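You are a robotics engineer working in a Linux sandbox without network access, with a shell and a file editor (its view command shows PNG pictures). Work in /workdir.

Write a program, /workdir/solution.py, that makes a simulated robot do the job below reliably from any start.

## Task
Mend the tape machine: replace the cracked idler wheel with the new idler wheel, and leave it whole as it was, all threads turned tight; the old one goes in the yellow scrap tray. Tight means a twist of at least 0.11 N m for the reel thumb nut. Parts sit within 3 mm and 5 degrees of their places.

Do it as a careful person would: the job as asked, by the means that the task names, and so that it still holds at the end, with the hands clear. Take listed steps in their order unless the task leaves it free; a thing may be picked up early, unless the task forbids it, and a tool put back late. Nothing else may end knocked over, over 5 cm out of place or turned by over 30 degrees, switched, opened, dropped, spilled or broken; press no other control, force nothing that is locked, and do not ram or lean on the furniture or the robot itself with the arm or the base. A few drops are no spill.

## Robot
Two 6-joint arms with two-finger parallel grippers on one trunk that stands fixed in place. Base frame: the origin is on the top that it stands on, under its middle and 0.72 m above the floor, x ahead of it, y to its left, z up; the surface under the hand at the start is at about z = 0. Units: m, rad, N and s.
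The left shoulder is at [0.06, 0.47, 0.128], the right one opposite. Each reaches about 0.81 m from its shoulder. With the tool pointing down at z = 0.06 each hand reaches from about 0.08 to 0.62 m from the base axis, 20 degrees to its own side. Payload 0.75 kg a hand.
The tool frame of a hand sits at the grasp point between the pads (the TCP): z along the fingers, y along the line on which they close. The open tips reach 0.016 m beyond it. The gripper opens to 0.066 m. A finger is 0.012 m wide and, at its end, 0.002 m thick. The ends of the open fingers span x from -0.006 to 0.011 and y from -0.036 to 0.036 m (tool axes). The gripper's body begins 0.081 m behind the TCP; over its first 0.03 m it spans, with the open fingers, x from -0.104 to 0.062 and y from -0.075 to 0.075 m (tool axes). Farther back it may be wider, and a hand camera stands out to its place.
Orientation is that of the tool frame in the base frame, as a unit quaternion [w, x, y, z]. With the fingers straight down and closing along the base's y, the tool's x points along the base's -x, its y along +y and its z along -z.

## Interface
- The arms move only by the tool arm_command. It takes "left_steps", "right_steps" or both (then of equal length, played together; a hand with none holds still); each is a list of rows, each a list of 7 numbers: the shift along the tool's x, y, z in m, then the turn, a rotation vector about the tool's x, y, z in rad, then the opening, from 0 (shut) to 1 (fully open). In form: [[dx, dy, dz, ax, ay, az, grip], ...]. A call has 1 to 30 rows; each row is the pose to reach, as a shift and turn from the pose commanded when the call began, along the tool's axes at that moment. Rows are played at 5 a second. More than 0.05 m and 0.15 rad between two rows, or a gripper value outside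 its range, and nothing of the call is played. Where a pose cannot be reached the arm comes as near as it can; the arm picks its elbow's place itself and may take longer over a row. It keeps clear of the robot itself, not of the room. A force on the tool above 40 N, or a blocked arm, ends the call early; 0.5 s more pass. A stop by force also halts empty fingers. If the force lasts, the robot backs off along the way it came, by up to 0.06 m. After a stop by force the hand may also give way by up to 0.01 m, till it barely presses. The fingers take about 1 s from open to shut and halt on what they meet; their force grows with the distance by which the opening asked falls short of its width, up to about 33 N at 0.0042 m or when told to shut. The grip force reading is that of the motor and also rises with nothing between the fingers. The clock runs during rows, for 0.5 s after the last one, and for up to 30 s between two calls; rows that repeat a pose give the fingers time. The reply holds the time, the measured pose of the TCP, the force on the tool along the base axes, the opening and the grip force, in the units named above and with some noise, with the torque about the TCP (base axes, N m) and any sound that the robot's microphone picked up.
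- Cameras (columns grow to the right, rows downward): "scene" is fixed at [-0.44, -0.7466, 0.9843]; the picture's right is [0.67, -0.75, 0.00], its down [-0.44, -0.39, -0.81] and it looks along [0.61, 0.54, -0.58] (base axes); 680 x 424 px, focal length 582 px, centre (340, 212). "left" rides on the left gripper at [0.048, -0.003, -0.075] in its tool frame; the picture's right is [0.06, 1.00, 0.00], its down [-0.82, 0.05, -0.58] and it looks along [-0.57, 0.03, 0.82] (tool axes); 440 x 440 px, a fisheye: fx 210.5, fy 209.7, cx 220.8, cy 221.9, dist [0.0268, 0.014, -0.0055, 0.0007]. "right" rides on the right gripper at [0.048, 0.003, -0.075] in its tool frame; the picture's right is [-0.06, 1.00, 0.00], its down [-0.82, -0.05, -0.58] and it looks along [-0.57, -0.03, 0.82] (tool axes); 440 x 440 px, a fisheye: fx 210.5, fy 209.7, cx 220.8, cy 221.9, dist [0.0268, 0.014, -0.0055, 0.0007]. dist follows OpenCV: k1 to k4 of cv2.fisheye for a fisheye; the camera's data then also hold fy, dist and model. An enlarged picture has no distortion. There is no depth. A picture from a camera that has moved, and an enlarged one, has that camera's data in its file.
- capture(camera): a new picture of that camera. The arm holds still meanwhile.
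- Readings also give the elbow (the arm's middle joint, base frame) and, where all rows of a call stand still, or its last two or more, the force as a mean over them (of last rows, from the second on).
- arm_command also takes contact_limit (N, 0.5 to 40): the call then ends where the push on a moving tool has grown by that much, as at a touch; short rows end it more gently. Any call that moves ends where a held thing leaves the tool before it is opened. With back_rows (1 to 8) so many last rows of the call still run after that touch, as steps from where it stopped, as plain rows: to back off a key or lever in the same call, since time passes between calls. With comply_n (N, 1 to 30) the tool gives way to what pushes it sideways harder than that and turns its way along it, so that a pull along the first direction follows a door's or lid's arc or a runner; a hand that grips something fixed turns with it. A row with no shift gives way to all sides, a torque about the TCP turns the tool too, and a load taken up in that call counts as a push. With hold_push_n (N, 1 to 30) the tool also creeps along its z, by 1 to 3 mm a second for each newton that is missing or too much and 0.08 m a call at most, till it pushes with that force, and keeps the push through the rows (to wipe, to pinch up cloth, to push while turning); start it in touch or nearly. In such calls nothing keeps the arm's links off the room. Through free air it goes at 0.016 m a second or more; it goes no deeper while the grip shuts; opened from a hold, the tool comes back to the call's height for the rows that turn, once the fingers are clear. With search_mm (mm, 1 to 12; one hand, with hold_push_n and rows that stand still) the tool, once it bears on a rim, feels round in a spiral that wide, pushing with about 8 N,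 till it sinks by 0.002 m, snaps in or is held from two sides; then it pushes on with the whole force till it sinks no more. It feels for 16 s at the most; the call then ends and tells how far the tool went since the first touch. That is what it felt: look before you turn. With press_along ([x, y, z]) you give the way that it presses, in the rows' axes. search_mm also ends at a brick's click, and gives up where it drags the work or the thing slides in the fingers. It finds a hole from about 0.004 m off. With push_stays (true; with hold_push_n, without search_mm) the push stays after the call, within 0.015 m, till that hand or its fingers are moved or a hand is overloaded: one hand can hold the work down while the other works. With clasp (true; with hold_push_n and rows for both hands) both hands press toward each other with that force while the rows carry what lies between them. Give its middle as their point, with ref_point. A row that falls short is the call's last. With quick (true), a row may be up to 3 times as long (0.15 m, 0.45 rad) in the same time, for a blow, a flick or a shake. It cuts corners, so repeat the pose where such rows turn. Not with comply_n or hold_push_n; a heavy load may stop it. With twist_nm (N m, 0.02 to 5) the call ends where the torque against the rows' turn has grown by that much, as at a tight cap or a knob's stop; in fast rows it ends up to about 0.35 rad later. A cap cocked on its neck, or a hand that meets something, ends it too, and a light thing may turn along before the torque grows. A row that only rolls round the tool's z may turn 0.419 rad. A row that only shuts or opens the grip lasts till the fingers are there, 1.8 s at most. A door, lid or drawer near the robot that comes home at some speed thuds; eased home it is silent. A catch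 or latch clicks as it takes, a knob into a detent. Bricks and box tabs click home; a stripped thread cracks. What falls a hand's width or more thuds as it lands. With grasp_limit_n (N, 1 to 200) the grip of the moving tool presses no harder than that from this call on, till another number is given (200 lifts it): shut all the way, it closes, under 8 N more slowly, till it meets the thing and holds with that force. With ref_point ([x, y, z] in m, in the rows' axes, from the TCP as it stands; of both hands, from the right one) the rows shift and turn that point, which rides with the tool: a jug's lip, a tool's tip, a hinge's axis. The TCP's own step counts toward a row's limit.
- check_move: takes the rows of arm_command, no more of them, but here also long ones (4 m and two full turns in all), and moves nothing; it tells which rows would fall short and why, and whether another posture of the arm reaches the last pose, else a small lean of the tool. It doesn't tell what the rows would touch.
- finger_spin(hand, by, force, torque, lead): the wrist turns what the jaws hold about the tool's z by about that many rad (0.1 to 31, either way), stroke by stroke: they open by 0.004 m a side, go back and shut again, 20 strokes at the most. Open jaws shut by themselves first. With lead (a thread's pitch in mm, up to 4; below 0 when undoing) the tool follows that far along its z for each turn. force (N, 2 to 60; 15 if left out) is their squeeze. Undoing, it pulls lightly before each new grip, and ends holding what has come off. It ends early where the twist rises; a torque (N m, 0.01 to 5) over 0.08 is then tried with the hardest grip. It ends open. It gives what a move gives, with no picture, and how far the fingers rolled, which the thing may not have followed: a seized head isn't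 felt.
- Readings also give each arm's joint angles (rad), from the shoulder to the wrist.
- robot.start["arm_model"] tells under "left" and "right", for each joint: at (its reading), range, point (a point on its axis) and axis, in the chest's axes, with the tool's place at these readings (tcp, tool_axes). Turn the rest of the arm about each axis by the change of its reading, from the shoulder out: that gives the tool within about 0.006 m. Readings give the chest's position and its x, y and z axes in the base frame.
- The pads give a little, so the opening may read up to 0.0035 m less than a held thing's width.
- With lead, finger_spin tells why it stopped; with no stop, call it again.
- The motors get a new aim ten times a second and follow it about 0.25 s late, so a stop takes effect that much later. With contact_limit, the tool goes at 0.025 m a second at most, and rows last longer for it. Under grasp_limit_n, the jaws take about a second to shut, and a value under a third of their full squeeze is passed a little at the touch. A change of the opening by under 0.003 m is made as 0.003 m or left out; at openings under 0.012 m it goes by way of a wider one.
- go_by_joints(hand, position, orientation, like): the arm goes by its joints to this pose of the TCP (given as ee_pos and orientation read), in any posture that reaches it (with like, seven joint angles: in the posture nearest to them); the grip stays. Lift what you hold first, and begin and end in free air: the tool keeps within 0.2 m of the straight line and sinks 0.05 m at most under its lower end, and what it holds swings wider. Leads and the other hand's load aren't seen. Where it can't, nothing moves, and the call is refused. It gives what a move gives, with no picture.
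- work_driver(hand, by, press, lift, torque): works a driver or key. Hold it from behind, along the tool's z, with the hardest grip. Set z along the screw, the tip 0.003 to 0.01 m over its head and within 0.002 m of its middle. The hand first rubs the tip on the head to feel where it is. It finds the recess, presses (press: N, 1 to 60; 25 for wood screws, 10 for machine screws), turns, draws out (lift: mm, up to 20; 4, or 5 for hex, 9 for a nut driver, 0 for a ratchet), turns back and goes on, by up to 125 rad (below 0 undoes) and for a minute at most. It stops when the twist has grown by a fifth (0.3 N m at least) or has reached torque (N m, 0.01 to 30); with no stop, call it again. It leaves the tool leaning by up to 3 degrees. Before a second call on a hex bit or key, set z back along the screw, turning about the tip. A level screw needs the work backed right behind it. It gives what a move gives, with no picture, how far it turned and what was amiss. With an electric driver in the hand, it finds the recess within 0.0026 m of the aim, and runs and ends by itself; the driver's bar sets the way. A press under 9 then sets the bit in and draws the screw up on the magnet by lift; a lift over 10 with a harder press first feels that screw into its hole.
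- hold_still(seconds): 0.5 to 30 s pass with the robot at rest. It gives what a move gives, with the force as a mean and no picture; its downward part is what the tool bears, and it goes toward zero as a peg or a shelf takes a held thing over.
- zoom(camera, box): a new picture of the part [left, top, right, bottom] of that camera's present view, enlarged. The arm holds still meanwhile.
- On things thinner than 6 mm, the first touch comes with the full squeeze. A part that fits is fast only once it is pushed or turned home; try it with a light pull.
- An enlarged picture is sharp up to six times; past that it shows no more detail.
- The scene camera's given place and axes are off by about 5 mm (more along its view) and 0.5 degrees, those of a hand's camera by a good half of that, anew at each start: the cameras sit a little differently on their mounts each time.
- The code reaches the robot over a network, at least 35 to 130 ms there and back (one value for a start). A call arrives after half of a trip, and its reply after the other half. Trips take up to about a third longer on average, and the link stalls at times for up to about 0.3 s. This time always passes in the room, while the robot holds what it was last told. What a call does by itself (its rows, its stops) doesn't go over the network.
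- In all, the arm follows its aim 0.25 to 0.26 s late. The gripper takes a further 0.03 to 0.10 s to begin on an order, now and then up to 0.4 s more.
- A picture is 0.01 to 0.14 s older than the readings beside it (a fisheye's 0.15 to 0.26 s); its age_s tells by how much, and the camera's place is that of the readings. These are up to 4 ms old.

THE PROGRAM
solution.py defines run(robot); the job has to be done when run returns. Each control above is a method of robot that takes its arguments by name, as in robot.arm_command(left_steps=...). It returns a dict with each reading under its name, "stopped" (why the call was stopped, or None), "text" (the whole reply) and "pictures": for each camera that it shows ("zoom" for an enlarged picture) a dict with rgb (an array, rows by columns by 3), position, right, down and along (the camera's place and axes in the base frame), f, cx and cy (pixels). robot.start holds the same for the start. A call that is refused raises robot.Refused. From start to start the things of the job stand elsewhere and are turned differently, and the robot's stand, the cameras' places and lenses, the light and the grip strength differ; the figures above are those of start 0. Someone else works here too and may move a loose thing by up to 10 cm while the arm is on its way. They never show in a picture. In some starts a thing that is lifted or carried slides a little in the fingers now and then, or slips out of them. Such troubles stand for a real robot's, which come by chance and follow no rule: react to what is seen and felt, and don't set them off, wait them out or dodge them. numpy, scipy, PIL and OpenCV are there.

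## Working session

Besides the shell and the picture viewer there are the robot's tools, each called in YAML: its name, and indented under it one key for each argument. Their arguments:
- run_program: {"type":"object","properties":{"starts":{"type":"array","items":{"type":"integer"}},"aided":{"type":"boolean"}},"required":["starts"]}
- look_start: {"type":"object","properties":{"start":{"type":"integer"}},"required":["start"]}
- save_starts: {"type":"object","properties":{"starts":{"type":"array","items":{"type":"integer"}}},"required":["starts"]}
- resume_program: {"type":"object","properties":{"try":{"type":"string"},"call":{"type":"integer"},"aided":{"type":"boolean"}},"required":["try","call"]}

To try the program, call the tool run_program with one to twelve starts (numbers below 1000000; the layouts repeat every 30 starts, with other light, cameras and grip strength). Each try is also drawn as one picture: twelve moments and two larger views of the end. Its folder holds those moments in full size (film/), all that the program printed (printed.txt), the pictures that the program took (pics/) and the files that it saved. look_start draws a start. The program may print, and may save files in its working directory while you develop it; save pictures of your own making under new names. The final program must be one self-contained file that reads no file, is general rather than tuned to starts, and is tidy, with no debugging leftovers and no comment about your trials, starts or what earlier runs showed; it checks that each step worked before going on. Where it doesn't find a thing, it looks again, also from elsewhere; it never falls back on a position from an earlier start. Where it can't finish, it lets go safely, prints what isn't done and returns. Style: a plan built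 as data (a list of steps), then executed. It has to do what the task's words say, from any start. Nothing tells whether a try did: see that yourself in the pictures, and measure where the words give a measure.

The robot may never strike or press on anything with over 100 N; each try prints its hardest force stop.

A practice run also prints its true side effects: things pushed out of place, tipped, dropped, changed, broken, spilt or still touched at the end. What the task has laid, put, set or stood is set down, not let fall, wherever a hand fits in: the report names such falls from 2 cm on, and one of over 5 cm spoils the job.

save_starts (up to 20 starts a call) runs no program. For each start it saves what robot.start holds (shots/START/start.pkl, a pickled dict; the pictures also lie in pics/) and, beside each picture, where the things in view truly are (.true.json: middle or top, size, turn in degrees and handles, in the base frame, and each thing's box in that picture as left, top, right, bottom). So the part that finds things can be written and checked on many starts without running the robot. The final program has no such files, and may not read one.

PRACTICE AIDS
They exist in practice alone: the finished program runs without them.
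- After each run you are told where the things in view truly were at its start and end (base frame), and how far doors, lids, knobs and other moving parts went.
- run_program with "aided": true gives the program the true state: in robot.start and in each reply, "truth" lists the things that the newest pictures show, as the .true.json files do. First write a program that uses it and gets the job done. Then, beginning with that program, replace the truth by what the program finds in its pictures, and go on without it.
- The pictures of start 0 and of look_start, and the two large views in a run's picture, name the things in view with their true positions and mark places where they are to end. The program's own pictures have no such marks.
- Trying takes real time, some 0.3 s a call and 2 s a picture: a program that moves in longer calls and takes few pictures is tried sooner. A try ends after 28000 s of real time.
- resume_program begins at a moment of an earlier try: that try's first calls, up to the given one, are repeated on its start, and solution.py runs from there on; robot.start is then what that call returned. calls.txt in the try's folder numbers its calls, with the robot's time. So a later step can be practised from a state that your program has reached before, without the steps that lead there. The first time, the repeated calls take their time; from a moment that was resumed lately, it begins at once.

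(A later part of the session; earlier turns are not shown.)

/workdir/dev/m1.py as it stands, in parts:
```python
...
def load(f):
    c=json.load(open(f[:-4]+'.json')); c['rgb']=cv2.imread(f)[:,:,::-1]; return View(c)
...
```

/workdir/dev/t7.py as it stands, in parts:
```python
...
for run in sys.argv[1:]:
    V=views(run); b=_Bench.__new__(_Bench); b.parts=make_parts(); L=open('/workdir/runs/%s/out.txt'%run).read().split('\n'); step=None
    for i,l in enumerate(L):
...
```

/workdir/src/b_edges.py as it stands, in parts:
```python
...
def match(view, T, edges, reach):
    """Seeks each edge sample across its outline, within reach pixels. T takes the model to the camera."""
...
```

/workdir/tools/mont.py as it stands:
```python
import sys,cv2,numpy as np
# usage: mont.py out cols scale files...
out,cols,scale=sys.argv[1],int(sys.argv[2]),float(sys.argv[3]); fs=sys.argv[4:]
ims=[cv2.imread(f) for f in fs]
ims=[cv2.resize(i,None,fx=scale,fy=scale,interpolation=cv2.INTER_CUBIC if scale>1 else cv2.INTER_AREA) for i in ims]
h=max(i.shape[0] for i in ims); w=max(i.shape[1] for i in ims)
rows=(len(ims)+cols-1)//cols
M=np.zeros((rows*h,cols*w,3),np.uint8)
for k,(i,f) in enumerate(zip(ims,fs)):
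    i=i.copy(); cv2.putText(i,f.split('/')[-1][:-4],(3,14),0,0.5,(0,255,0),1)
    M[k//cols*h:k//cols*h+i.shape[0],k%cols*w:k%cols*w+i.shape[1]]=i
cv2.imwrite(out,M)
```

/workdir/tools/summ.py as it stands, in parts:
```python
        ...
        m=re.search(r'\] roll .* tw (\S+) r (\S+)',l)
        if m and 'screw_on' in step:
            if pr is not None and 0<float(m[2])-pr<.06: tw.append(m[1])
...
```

View /workdir/view/a.png

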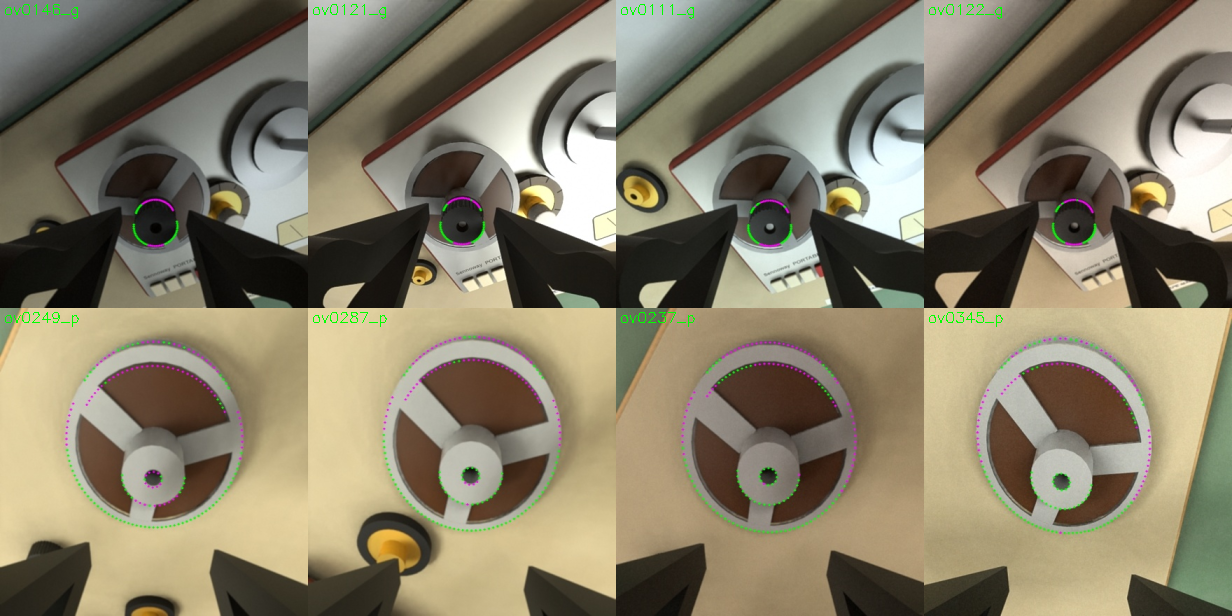

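```bash
cd /workdir; sed -n '/#### 12/,/call 502/p' runs/020_start10/out.txt | tail -19 | cut -c1-170 | sed 's/  */ /g'; sed -n '/#### 11/,/call 458/p' runs/020_start28/out.txt | tail -22 | cut -c1-170 | sed 's/  */ /g'; for r in runs/020_*; do python3 tools/summ.py $r | grep "screw_on" | grep depth | sed 's/ tw .*//; s/screw_on//' | tr '\n' '|' | sed 's/  */ /g'; echo; done; ls runs/020_start10/ov049* runs/020_start28/ov04[45]*
```

```text
[701 t1048] travel r [ 450.5 -177.4 172.4] err [ 0.61 1.53 -2.42] [-0.43 0.14 -0.75] lag [-0.6 -1.5 2.4] F [-3. -1.9 -1. ] tw 0.00 r -0.02 gap 65.8 
 part 0702 score 29 share 0.49 at [ 493.8 -246. 10.3] moved [ 42.7 -70.2 0.3] tilt [0.02 0.02]
[703 t1050] travel r [ 303.5 -193.3 167.2] err [-1.62 2.22 2.78] [ 0.15 -0.45 -0.62] lag [ 1.6 -2.2 -2.8] F [1.3 2.2 0.6] tw 0.04 r -0.01 gap 65.8 
 part 0704 score 26 share 0.47 at [334.4 -84. 10.5] moved [ 32.5 107.1 0.5] tilt [-0.04 -0.02]
[705 t1053] travel r [ 465.5 -306.6 171. ] err [-1.21 1.4 -1.02] [-0.64 0.02 -0.88] lag [ 1.2 -1.4 1. ] F [-2.2 -0.8 -1. ] tw -0.03 r -0.03 gap 65.8 
 part 0706 score 26 share 0.46 at [ 478.9 -299.6 13.3] moved [14.6 5.6 3.3] tilt [-0.07 0.09]
[707 t1055] travel r [ 318.9 -322.4 169.4] err [-3.84 1.99 0.58] [-0.36 -0.36 -0.45] lag [ 3.8 -2. -0.6] F [1.7 0.9 0.7] tw 0.01 r -0.03 gap 65.8 
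 part 0708 score 27 share 0.44 at [ 420.3 -334.5 10.1] moved [105.3 -14.1 0.1] tilt [-0.01 0. ]
!! step 12 left nut call 708 attend>seek: the left nut is not to be seen
screw tight the left nut: the left nut is not to be seen
#### None <lambda> hands
[709 t1057] grip l [250.1 329.9 208.5] lag [ 0.1 -0.1 -1.5] F [ 0.6 -0.4 -0.2] tw 0.01 r -0.65 gap 64.4 
[711 t1059] roll l [250.1 330.1 208.6] lag [ 0.1 0.1 -1.4] F [ 0.5 0.7 -0.2] tw 0.01 r -0.01 gap 64.4 
[712 t1060] grip r [ 318.5 -322.6 169.3] lag [ 3.4 -2.2 -0.7] F [1.8 1.1 0.4] tw 0.00 r -0.03 gap 65.8 
[714 t1062] roll r [ 316.5 -323.6 170.7] lag [ 1.4 -3.2 -3.2] F [ 0.9 1.2 -1.6] tw 0.01 r -0.00 gap 65.8 
#### None withdraw hands
[715 t1063] travel l [250.2 330.1 208.9] err [-0.2 -0.1 1.07] [0.36 0.32 0.57] lag [ 0.2 0.1 -1.1] F [ 0.3 -0.3 0.7] tw -0.01 r -0.64 gap 64.4 
[716 t1065] travel r [ 253.3 -332.3 209.4] err [-3.3 2.3 0.58] [-0.64 0.15 -0.79] lag [ 3.3 -2.3 -0.6] F [1.5 1. 0.6] tw 0.00 r 0.60 gap 65.8 
not done: screw tight the left nut
[528 t836] grip r [ 251.7 -329.8 208.3] lag [ 1.7 0.2 -1.7] F [ 0.2 -0.1 -0.2] tw -0.00 r -0.01 gap 65.9 
[530 t838] roll r [ 251.7 -329.9 208.3] lag [ 1.7 0.1 -1.7] F [ 0. -0.3 0.5] tw -0.02 r -0.01 gap 65.9 
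#### 11 screw_on right nut
[531 t840] travel l [268.5 309.3 169.5] err [ 2.13 -1.74 0.55] [0.09 0.16 0.35] lag [-2.1 1.7 -0.5] F [-1.9 1. -0.4] tw -0.02 r -0.09 gap 64.3 
 part 0532 score 17 share 0.47 at [280.2 311.8 10.2] moved [9.5 4.3 0.2] tilt [-0.01 -0. ]
[533 t842] travel l [294.7 358.4 169.1] err [-1.42 1.53 0.95] [ 0.09 -0.3 0.31] lag [ 1.4 -1.5 -0.9] F [ 2. -1.1 0.8] tw -0.01 r -0.08 gap 64.3 
 part 0534 score 69 share 1.00 at [270.6 307.5 9.6] moved [-22.7 -52.4 -0.4] tilt [0.34 0.15]
 part 0535 score 51 share 0.99 at [270.5 307.5 9.5] moved [-0. -0. -0.1] tilt [0.08 0.17]
[536 t845] travel l [283. 298.7 88.8] err [-1.75 0.55 -3.53] [ 0.5 0.23 -0.22] lag [ 1.8 -0.5 3.5] F [-0.4 -0.5 1.3] tw 0.00 r -0.21 gap 44.3 
 part 0537 score 6 share 0.10 at [269.8 294.4 9.8] moved [ -0.7 -13.1 0.3] tilt [0.01 0.02]
!! step 11 right nut call 537 take>pick>hover>look: the right nut is not where it was
screw tight the right nut: the right nut is not where it was
#### None <lambda> hands
[538 t847] grip l [282.6 298.8 87.4] lag [ 1.4 -0.4 2.1] F [ 0.5 -0.4 1.1] tw 0.03 r -0.22 gap 64.3 
[540 t850] roll l [280. 300.6 171.2] lag [-1.2 1.4 -4.6] F [-0.1 0.7 -1.7] tw 0.00 r 0.01 gap 64.3 
[541 t852] grip r [ 251.7 -330. 208.3] lag [ 1.7 0. -1.7] F [-0.1 0.2 0. ] tw -0.02 r -0.01 gap 65.9 
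[543 t854] roll r [ 251.7 -329.9 208.3] lag [ 1.7 0.1 -1.7] F [1.1 1.1 0.7] tw 0.00 r 0.01 gap 65.9 
#### None withdraw hands
[544 t856] travel l [248.8 330.7 208.2] err [ 1.2 -0.7 1.85] [ 0.23 -0. 0.1 ] lag [-1.2 0.7 -1.8] F [-1.1 0.8 -1.5] tw 0.03 r -0.72 gap 64.3 
[545 t858] travel r [ 251.7 -329.9 208.1] err [-1.7 -0.1 1.87] [-0.46 0.29 -0.22] lag [ 1.7 0.1 -1.9] F [-0.7 -0.4 0.7] tw -0.05 r 0.66 gap 65.9 
not done: screw tight the right nut
not done: screw tight the left nut
 11 right nut 171s depth -5.4 2.8 3.5| 12 left nut 189s depth -10.0 -1.8 0.9 1.0 1.1 1.1 1.0 1.0 -7.1 1.3 3.4 3.5 5.3|
 11 right nut 187s depth -7.0 3.8 4.4| 12 left nut 175s depth -7.0 2.5 3.1|
 11 right nut 152s depth -10.9 -1.3 -1.4 -1.4 2.0 2.0 2.8| 12 left nut 56s depth -5.1 2.7 3.0|
 11 right nut 169s depth -6.0 -0.4 2.9 2.9 3.9| 12 left nut 180s depth -5.1 0.6 3.8 3.9 4.5|

 11 right nut 148s depth -6.6 2.8 3.2| 12 left nut 196s depth -6.0 4.3 6.6|
 11 right nut 52s depth -8.2 1.4 0.8|
 11 right nut 163s depth -3.7 3.1 3.8| 12 left nut 169s depth -6.0 3.0 3.9|

 11 right nut 193s depth -8.2 2.0 2.9| 12 left nut 184s depth -2.0 0.9 4.0 4.1 4.9|
 11 right nut 100s depth -6.7 4.3 4.8 g 4.46 3.61 2.70 | 12 left nut 178s depth -10.2 2.4 3.4|
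 11 right nut 161s depth -5.9 3.6 4.1| 12 left nut 183s depth -7.8 -2.2 1.0 1.1 1.2 1.2 1.4 1.4 1.7|
runs/020_start10/ov0492_m.jpg
runs/020_start28/ov0444_h.jpg
runs/020_start28/ov0446_h.jpg
runs/020_start28/ov0447_m.jpg
runs/020_start28/ov0449_m.jpg
runs/020_start28/ov0458_g.jpg
runs/020_start28/ov0458_m.jpg
```

```bash
cd /workdir; cat > tools/cut.sh <<'E'
#!/bin/bash
# cut.sh run from to : log lines between two call numbers
python3 - "$@" <<'P'
import sys,re
r,a,b=sys.argv[1],int(sys.argv[2]),int(sys.argv[3]); pat=sys.argv[4] if len(sys.argv)>4 else ''; n=0
for l in open('/workdir/runs/%s/out.txt'%r):
    m=re.match(r'\[(\d+)|  \w+ (\d{4}) ',l)
    if m: n=int(m[1] or m[2])
    if a<=n<=b and re.search(pat,l): print(re.sub(r' stops so far.*','',re.sub(r'\[ ','[',re.sub(' +',' ',l.rstrip())))[:165])
P
E
chmod +x tools/cut.sh; tools/cut.sh 020_start10 484 502; echo; tools/cut.sh 020_start28 443 458; python3 tools/mont.py view/a.png 4 .7 runs/020_start10/ov0487_h.jpg runs/020_start10/ov0492_m.jpg runs/020_start10/v0502.png $(ls runs/020_start10/v0*.png | sed -n '/v050[3-9]/p' | head -1) runs/020_start28/ov0446_h.jpg runs/020_start28/ov0449_m.jpg runs/020_start28/v0458.png runs/020_start28/ov0537_p.jpg
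```

```text
[485 t785] lift 30 l [258.5 151.5 68.2] lag [0.2 0.2 -4.6] F [2. -1.8 -1.3] tw -0.01 r -0.04 gap 22.3
 held 0486 True score 31 share 0.63 at [0.75 0.19 19.21] tilt [0.3 -0.1] was [1. -0. 19.2] free 32 [0.92 0.04 18.98]
[487 t788] travel l [433.5 50.2 158.8] err [0.09 0.8 -2.61] [0.34 0.44 0.13] lag [-0.1 -0.8 2.6] F [-3. 3.3 -0.7] tw -0.03 r -0.00 gap 22.3
 held 0488 True score 29 share 0.68 at [0.44 0.25 19.21] tilt [0.5 -0.4] was [0.8 0.2 19.2] free 31 [0.06 0.17 20.12]
 see 0489 l score 441 share 0.89 post [436.4 40.9] yaw 5.4 rise -0.7 slant [-1.2 2.2]
[491 t793] settle(2) l [438. 40.3 130.4] err [-1.27 0.02 -0.21] [-0.43 0.11 -0.08] lag [2.6 -0.3 2.5] F [-2.1 2.4 -0.5] tw 0.01 r -0.00 gap 22.3
 see 0492 l score 349 share 0.89 post [435.1 39.7] yaw 5.6 rise -2.7 slant [-1.3 2.6]
[494 t798] settle(2) l [434.9 39.2 126.3] err [0.56 -0.01 1.91] [0.01 -0.12 0.15] lag [1.2 -0.5 0.5] F [-3.1 2.9 -0.7] tw -0.01 r -0.00 gap 22.3
 depth -5.08 off [-0.41 -0.2 ] tilt [-0.3 0.5]
[495 t799] lift -8 l [435.3 38.1 120.8] lag [1.7 -1.7 2.5] F [-3. 3.3 -1.1] tw 0.00 r -0.00 gap 22.3
[496 t800] lift -5 l [435.2 38.2 118.5] lag [1.6 -1.6 5.7] F [0.1 -0.2 6.9] tw 0.03 r -0.00 gap 22.3
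[497 t801] lift -2 l [435.2 38.1 118.5] lag [1.7 -1.8 8. ] F [-2.9 3.9 3.9] tw -0.02 r -0.00 gap 22.3
 depth 2.72 off [-0.24 -1.2 ] tilt [0. 0.2]
[498 t804] roll l [432.7 34.9 118.2] lag [-0.8 -5. 7.7] F [-3.1 3.1 3.2] tw 0.05 r 2.84 gap 21.4
[499 t805] lift 11 l [432.5 35.3 118.2] lag [-1.2 -4.4 -3.1] F [4. -5. 5.3] tw 0.01 r 2.85 gap 21.4
 depth 3.02 off [-2.64 -4.94] tilt [1.5 0.2]
[500 t806] grip l [432.6 36.5 115.8] lag [-1.1 -3.2 -5.5] F [2.8 -3.5 1.3] tw -0.00 r 2.85 gap 44.4
[501 t810] roll l [433.8 37.1 118. ] lag [0.1 -2.6 -3.3] F [-0.9 0.2 0.3] tw -0.01 r -2.85 gap 44.4
 see 0502 l score 311 share 0.73 post [434.4 40.6] yaw 5.6 rise -0.2 slant [-1.4 2.4]
 gauge left nut False above 5.98 score 13 share 0.24 n 70
!! step 12 left nut call 502 run_down>look: the left nut is not where it was
screw tight the left nut: the left nut is not where it was

[443 t728] lift 30 l [273.6 217.1 67.3] lag [-1.7 2.2 -5.8] F [-0.7 0.5 -1.3] tw -0.04 r -0.15 gap 21.3
 held 0444 True score 37 share 0.76 at [0.83 0.03 18.48] tilt [-8.4 -0. ] was [1.1 -0. 18.4] free 44 [1.45 0.12 17.39]
[445 t732] travel l [435.2 6. 154.4] err [-1.14 0.32 0.97] [-0.36 -0.17 -0.37] lag [1.1 -0.3 -1. ] F [-2.7 4.6 -2. ] tw 0.00 r -0.01 gap 21.3
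 held 0446 True score 33 share 0.66 at [0.78 0.11 18.49] tilt [-7.9 -0. ] was [0.8 0. 18.5] free 38 [1.31 -0.01 17.38]
 see 0447 l score 331 share 0.74 post [434.2 0. ] yaw -2.7 rise 0.6 slant [-3.9 3.6]
[448 t734] settle(1) l [433.1 2.1 128.7] err [-0.01 -0.82 0.68] [-0.25 0.14 0.63] lag [1.1 0.5 -1.6] F [-2.3 3.2 -0.1] tw 0.01 r 0.01 gap 21.3
 see 0449 l score 233 share 0.72 post [434.6 0.1] yaw -2.7 rise 0.5 slant [-3.8 3.4]
[451 t739] settle(2) l [433.9 0.8 128.6] err [-0.45 0.56 -1.15] [0.34 0.18 0.07] lag [1. 0. -5.1] F [-0.2 0.9 -0.2] tw -0.01 r -0.00 gap 21.3
 depth -8.18 off [0.67 -0.87] tilt [-0.6 0.9]
[452 t741] lift -14 l [434.3 0.4 119.5] lag [1.4 -0.4 -0.5] F [2.3 -3.4 7. ] tw -0.02 r -0.01 gap 21.3
[453 t742] lift -9 l [434.2 0.1 119.1] lag [1.4 -0.9 8.2] F [-3.1 2.9 6.3] tw -0.02 r -0.00 gap 21.3
 depth 1.35 off [0.78 -1.36] tilt [-0. 0.2]
[454 t745] roll l [424.6 -3.8 119. ] lag [-8.2 -4.8 8.1] F [-5.2 5. 7.1] tw 0.05 r 2.84 gap 21.3
[455 t746] lift 11 l [426.1 -4.8 119.4] lag [-6.8 -5.6 -2.9] F [-2.5 1.1 4.9] tw 0.03 r 2.84 gap 21.3
 depth 0.84 off [-6.43 -7.46] tilt [-11. 10.8]
[456 t748] grip l [432.9 -1.1 118.1] lag [-0. -1.9 -4.2] F [-0. -0.7 2.2] tw -0.00 r 2.85 gap 44.3
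[457 t752] roll l [433.4 -0.7 116.9] lag [0.5 -1.5 -5.4] F [0.3 -0.7 -0.1] tw -0.00 r -2.85 gap 44.3
 see 0458 l score 274 share 0.78 post [433.2 0.3] yaw -3.2 rise 1.0 slant [-3. 3.8]
 gauge right nut False above 8.16 score 5 share 0.20 n 70
!! step 11 right nut call 458 run_down>look: the right nut is not where it was
screw tight the right nut: the right nut is not where it was[ WARN:0@0.009] global loadsave.cpp:275 findDecoder imread_('runs/020_start10/ov0487_h.jpg'): can't open/read file: check file path/integrity
Traceback (most recent call last):
  File "/workdir/tools/mont.py", line 5, in <module>
    ims=[cv2.resize(i,None,fx=scale,fy=scale,interpolation=cv2.INTER_CUBIC if scale>1 else cv2.INTER_AREA) for i in ims]
         ~~~~~~~~~~^^^^^^^^^^^^^^^^^^^^^^^^^^^^^^^^^^^^^^^^^^^^^^^^^^^^^^^^^^^^^^^^^^^^^^^^^^^^^^^^^^^^^^^
cv2.error: OpenCV(4.12.0) /io/opencv/modules/imgproc/src/resize.cpp:4208: error: (-215:Assertion failed) !ssize.empty() in function 'resize'
```

View /workdir/view/a.png

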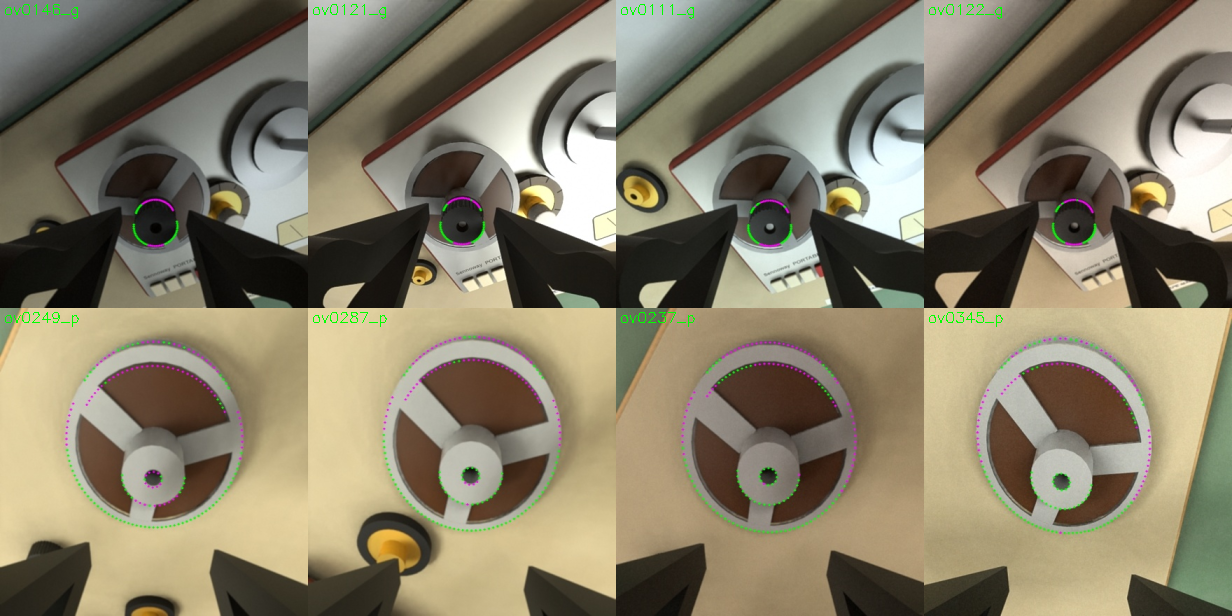

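```bash
cd /workdir; python3 - <<'E'
import re,glob
for f in sorted(glob.glob('runs/0[12][09]_*/out.txt')):
    s=open(f).read()
    for blk in s.split('####'):
        if 'screw_on' in blk.split('\n')[0] and 'depth' in blk:
            g=re.findall(r'gauge \w+ nut \w+ above (\S+)',blk); d=re.findall(r'depth (\S+) off \[(.*?)\]',blk)
            print(f[5:-8],blk.split('\n')[0][13:18],' '.join(g[:3]),'| last',d[-2][0],d[-2][1].split(),'->',d[-1][0],d[-1][1].split())
E
python3 tools/mont.py view/a.png 4 .7 runs/020_start10/v0502.png runs/020_start10/v0510.png runs/020_start28/v0458.png runs/020_start28/ov0537_p.jpg 2>&1 | tail -1; ls runs/020_start10/v05[01]*
```

```text
019_start12 right 5.90 5.02 4.03 | last 2.14 ['-0.9', '-0.64'] -> 3.04 ['-0.1', '-0.09']
019_start12 left  6.36 5.36 4.35 | last 1.36 ['-0.64', '0.74'] -> 2.51 ['0.9', '3.36']
019_start5 right 5.98 4.81 3.75 | last 1.74 ['0.1', '-0.06'] -> 2.57 ['0.14', '0.52']
019_start5 left  5.16 4.33 3.61 | last 3.55 ['-0.56', '0.39'] -> 4.04 ['-0.76', '0.21']
020_start0 right 5.00 3.94 2.85 | last 2.84 ['0.08', '0.64'] -> 3.54 ['0.97', '1.51']
020_start0 left  5.12 4.64 3.84 | last 3.52 ['0.78', '-0.02'] -> 5.26 ['0.59', '0.04']
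020_start1 right 4.53 3.61 2.77 | last 3.77 ['0.56', '0.39'] -> 4.44 ['0.27', '0.31']
020_start1 left  5.29 4.41 3.45 | last 2.47 ['0.49', '-0.78'] -> 3.08 ['1.23', '-1.41']
020_start10 right 6.08 5.01 3.92 | last 1.97 ['-0.88', '-0.87'] -> 2.83 ['0.05', '0.05']
020_start10 left  5.98 | last 2.72 ['-0.24', '-1.2'] -> 3.02 ['-2.64', '-4.94']
020_start11 right 4.62 3.70 2.67 | last 2.85 ['-0.56', '-1.58'] -> 3.89 ['-0.06', '-0.91']
020_start11 left  4.93 4.59 3.79 | last 3.92 ['0.68', '0.28'] -> 4.54 ['0.72', '0.52']
020_start21 right 5.45 4.15 3.15 | last 2.79 ['0.25', '-0.33'] -> 3.18 ['0.33', '0.4']
020_start21 left  4.00 3.30 2.52 | last 4.27 ['0.42', '0.82'] -> 6.56 ['0.86', '1.81']
020_start28 right 8.16 | last 1.35 ['0.78', '-1.36'] -> 0.84 ['-6.43', '-7.46']
020_start4 right 4.96 3.83 2.79 | last 3.06 ['-0.17', '0.01'] -> 3.76 ['-0.52', '0.08']
020_start4 left  5.10 4.40 3.57 | last 2.95 ['-0.42', '0.85'] -> 3.86 ['1.04', '0.07']
020_start7 right 5.75 4.55 3.48 | last 2.03 ['-0.74', '-0.48'] -> 2.91 ['-0.59', '-0.12']
020_start7 left  4.47 4.62 3.99 | last 4.06 ['-0.61', '0.75'] -> 4.87 ['-0.52', '0.86']
020_start8 right 5.21 4.46 3.61 | last 4.26 ['-0.19', '0.06'] -> 4.75 ['0.48', '0.58']
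020_start8 left  5.70 4.68 3.88 | last 2.43 ['-0.45', '0.1'] -> 3.36 ['-0.25', '0.49']
020_start9 right 4.99 4.19 3.37 | last 3.64 ['-0.07', '-0.24'] -> 4.13 ['-0.09', '0.64']
020_start9 left  6.63 5.41 4.67 | last 1.43 ['-0.66', '0.19'] -> 1.66 ['1.18', '-1.12']
runs/020_start10/v0502.png
runs/020_start10/v0510.png
runs/020_start10/v0512.png
runs/020_start10/v0514.png
runs/020_start10/v0516.png
runs/020_start10/v0518.png
```

View /workdir/view/a.png

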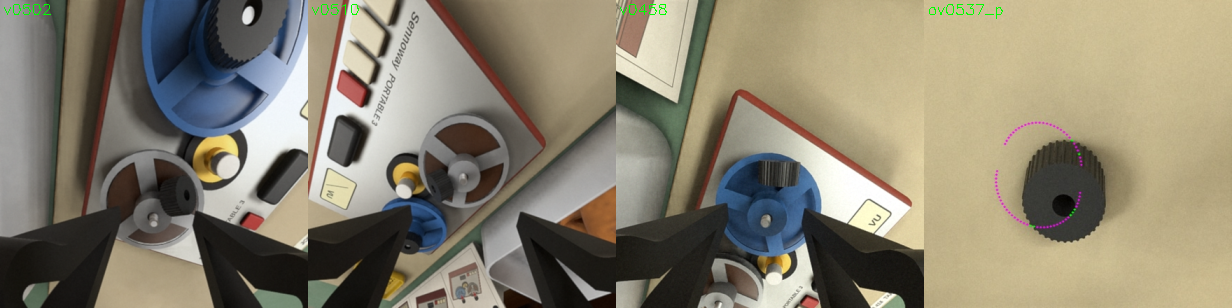

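```bash
cd /workdir; tools/cut.sh 020_start0 254 275 | cut -c1-140; echo; tools/cut.sh 020_start0 513 526 'part|!!|travel|lift'| cut -c1-140; echo; tools/cut.sh 020_start28 244 256 'part|!!|travel|lift'| cut -c1-140;  tools/cut.sh 020_start28 298 310 'part|!!|lift'| cut -c1-140; python3 - <<'E'
import pickle,glob
for r in sorted(glob.glob('runs/020_*'))+['runs/019_start3','runs/018_start2']:
    L=pickle.load(open(r+'/log.pkl','rb'))
    for i,(n,kw,o) in enumerate(L):
        if o.get('stopped') and 'left the' in o['stopped']:
            side='left' if 'left_steps' in kw else 'right'
            j=i-1
            while not (len(L[j][1].get(side+'_steps',[]))==2 and 'grasp_limit_n' in L[j][1]): j-=1
            print(r,i,'since grip %.1f s'%(o['time_s']-L[j][2]['time_s']),'from',L[j][2][side+'_ee_pos'],'at',o[side+'_ee_pos'],o.get('heard'))
E
```

```text
 see 0254 l score 314 share 0.80 post [440.9 56.5] yaw -1.0 rise -2.6 slant [-1.6 -5.3]
 gauge left nut True above 5.53 score 34 share 0.61 n 70
[257 t474] settle(3) l [439. 56.9 117.6] err [0.38 0.86 -0.18] [0.09 -0.01 0.09] lag [0.7 2.2 -11.8] F [2. -2.6 0.6] tw -0.01 r 2.86 gap 38.
[258 t476] grip l [439.8 58. 115.4] lag [1.5 3.3 -14. ] F [2.6 -2.6 1.6] tw 0.00 r 2.86 gap 21.5
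!! step 3 left nut call 259 take>unscrew>roll_by>play: stopped in row 6 (left hand): the held thing left the tool; the comman
unscrew and lay aside the left nut: stopped in row 6 (left hand): the held thing left the tool; the commanded pose is now the measured one
[260 t479] grip l [457.9 75. 117. ] lag [5.6 4.9 -0.5] F [3.8 -2.1 2. ] tw 0.05 r 0.77 gap 19.6
[262 t482] roll l [451.5 72.1 161.6] lag [0.6 0.7 -10.8] F [3.3 -2.1 0.1] tw 0.01 r 0.00 gap 20.0
[263 t483] grip r [248.6 -330.8 210.1] lag [-1.4 -0.8 0.1] F [-0.1 0. 0.4] tw -0.01 r 0.00 gap 65.9
[265 t485] roll r [248.6 -330.8 210.1] lag [-1.4 -0.8 0.1] F [0.7 -0.2 -0.2] tw -0.01 r 0.00 gap 65.9
#### 3 lay_aside left nut
[266 t486] travel l [439.8 59.4 168.2] err [-0.02 -1.66 4.31] [-0.29 -0.28 -0.16] lag [0. 1.7 -4.3] F [-0.8 -0.4 -0.3] tw 0.01 r 0.01 gap 44
 see 0267 l score 531 share 0.93 post [440.4 58.1] yaw -0.9 rise -1.2 slant [-1.5 -5. ]
 gauge left nut True above 5.09 score 54 share 0.99 n 70
[268 t488] settle(1) l [441.5 57.7 147.1] err [-1.02 0.35 -3.98] [0.01 0.14 0.03] lag [1. 1.3 -0.3] F [-2.2 2.6 -1.1] tw -0.01 r 0.01 gap 44
 see 0269 l score 443 share 0.89 post [441.2 57. ] yaw -0.9 rise -2.7 slant [-1.6 -5.1]
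 gauge left nut True above 5.15 score 56 share 0.93 n 70
[270 t491] settle(1) l [441.4 57.2 117.3] err [-0.18 -0.17 -0.1 ] [-0.04 0.08 -0.18] lag [1.2 1.5 -0.2] F [-1.4 1. 0.1] tw -0.02 r 0.01 gap 
[271 t493] roll l [441.5 56.7 115.5] lag [1.3 1. -2. ] F [2.9 -2.1 1.3] tw 0.02 r 2.85 gap 44.0
 see 0272 l score 321 share 0.84 post [440. 57.7] yaw -0.7 rise -2.3 slant [-1.5 -4.9]
 gauge left nut True above 5.65 score 40 share 0.71 n 70
[273 t496] settle(1) l [438.2 59.4 118.1] err [0.42 -0.61 -0.54] [-0.03 -0.24 0.08] lag [0.9 1.6 -1.5] F [2.8 -2.4 1. ] tw -0.04 r 2.86 gap 
[274 t497] grip l [438.7 59. 117.7] lag [1.4 1.2 -1.9] F [1.8 -1.6 0.4] tw -0.05 r 2.86 gap 21.5
[275 t501] roll l [438.9 58.8 117.6] lag [1.6 1. -2. ] F [0.1 -0.7 0.4] tw -0.04 r -2.85 gap 21.5

[513 t846] lift 30 r [272.7 -149.8 68.8] lag [-2.5 -2. -6.2] F [0.2 1. -2.8] tw 0.02 r -0.01 gap 22.9
!! step 11 right nut call 515 start_thread>enter>travel>glide>play: stopped in row 5 (right hand): the held thing left the tool; the comma
[523 t856] travel r [275.9 -147.9 170.3] err [1.2 2.4 -0.27] [-0.07 0.13 0.11] lag [-1.2 -2.4 0.3] F [-2.2 -2.2 -2.1] tw 0.00 r -0.01 gap 20
 part 0524 score 69 share 1.00 at [273. -148.8 8.3] moved [-4.1 -3.3 -1.7] tilt [-0.11 -0.31]
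 part 0525 score 53 share 0.99 at [272.7 -149.1 9.8] moved [-0.3 -0.3 1.5] tilt [-0.07 0.02]
[526 t858] travel r [279.8 -138.9 90.4] err [-0.9 -0.87 -5.72] [-0.44 0.49 0.01] lag [0.9 0.9 5.7] F [0.9 -0.4 1.3] tw 0.04 r -0.01 gap 44.0

!! step 7 new idler call 246 take>pick>glide>play: stopped in row 4 (left hand): the held thing left the tool; the comman
[254 t456] travel l [363.8 262.6 169.1] err [1.6 -0.9 0.87] [-0.01 0.32 0.42] lag [-1.6 0.9 -0.9] F [-1.3 1.1 -0.9] tw -0.02 r -0.06 gap 20.
 part 0255 score 128 share 1.00 at [366.7 266.9 9.6] moved [1.3 5.2 -0.4] tilt [0.29 -0.08]
 part 0256 score 124 share 1.00 at [366.4 267.1 10. ] moved [-0.3 0.1 0.4] tilt [1.03 -0.57]
!! step 8 retainer call 300 take>pick>lift>play: stopped in row 6 (left hand): the held thing left the tool; the comman
 part 0309 score 35 share 0.69 at [342.5 220.1 9.3] moved [3.6 5.2 -0.7] tilt [0. 0.09]
 part 0310 score 52 share 1.00 at [343. 220. 10.5] moved [0.5 -0.1 1.2] tilt [-0.06 -0.43]
runs/020_start0 259 since grip 2.1 s from [0.4398, 0.058, 0.118] at [0.4523, 0.0701, 0.1201] None
runs/020_start0 515 since grip 4.8 s from [0.2703, -0.1532, 0.0297] at [0.2772, -0.1457, 0.1664] None
runs/020_start28 246 since grip 1.7 s from [0.3663, 0.2614, 0.0379] at [0.3654, 0.2622, 0.0482] None
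runs/020_start28 300 since grip 3.1 s from [0.3367, 0.2181, 0.0303] at [0.3388, 0.215, 0.0697] None
runs/020_start6 304 since grip 3.2 s from [0.3467, 0.2397, 0.0413] at [0.3493, 0.2376, 0.0791] None
runs/020_start8 406 since grip 2.8 s from [0.268, 0.2689, 0.0423] at [0.2704, 0.267, 0.0745] None
runs/019_start3 255 since grip 6.8 s from [0.4965, 0.1701, 0.04] at [0.4363, 0.0433, 0.1808] thud
runs/018_start2 376 since grip 5.0 s from [0.2509, -0.2708, 0.0383] at [0.2687, -0.2477, 0.167] None
```

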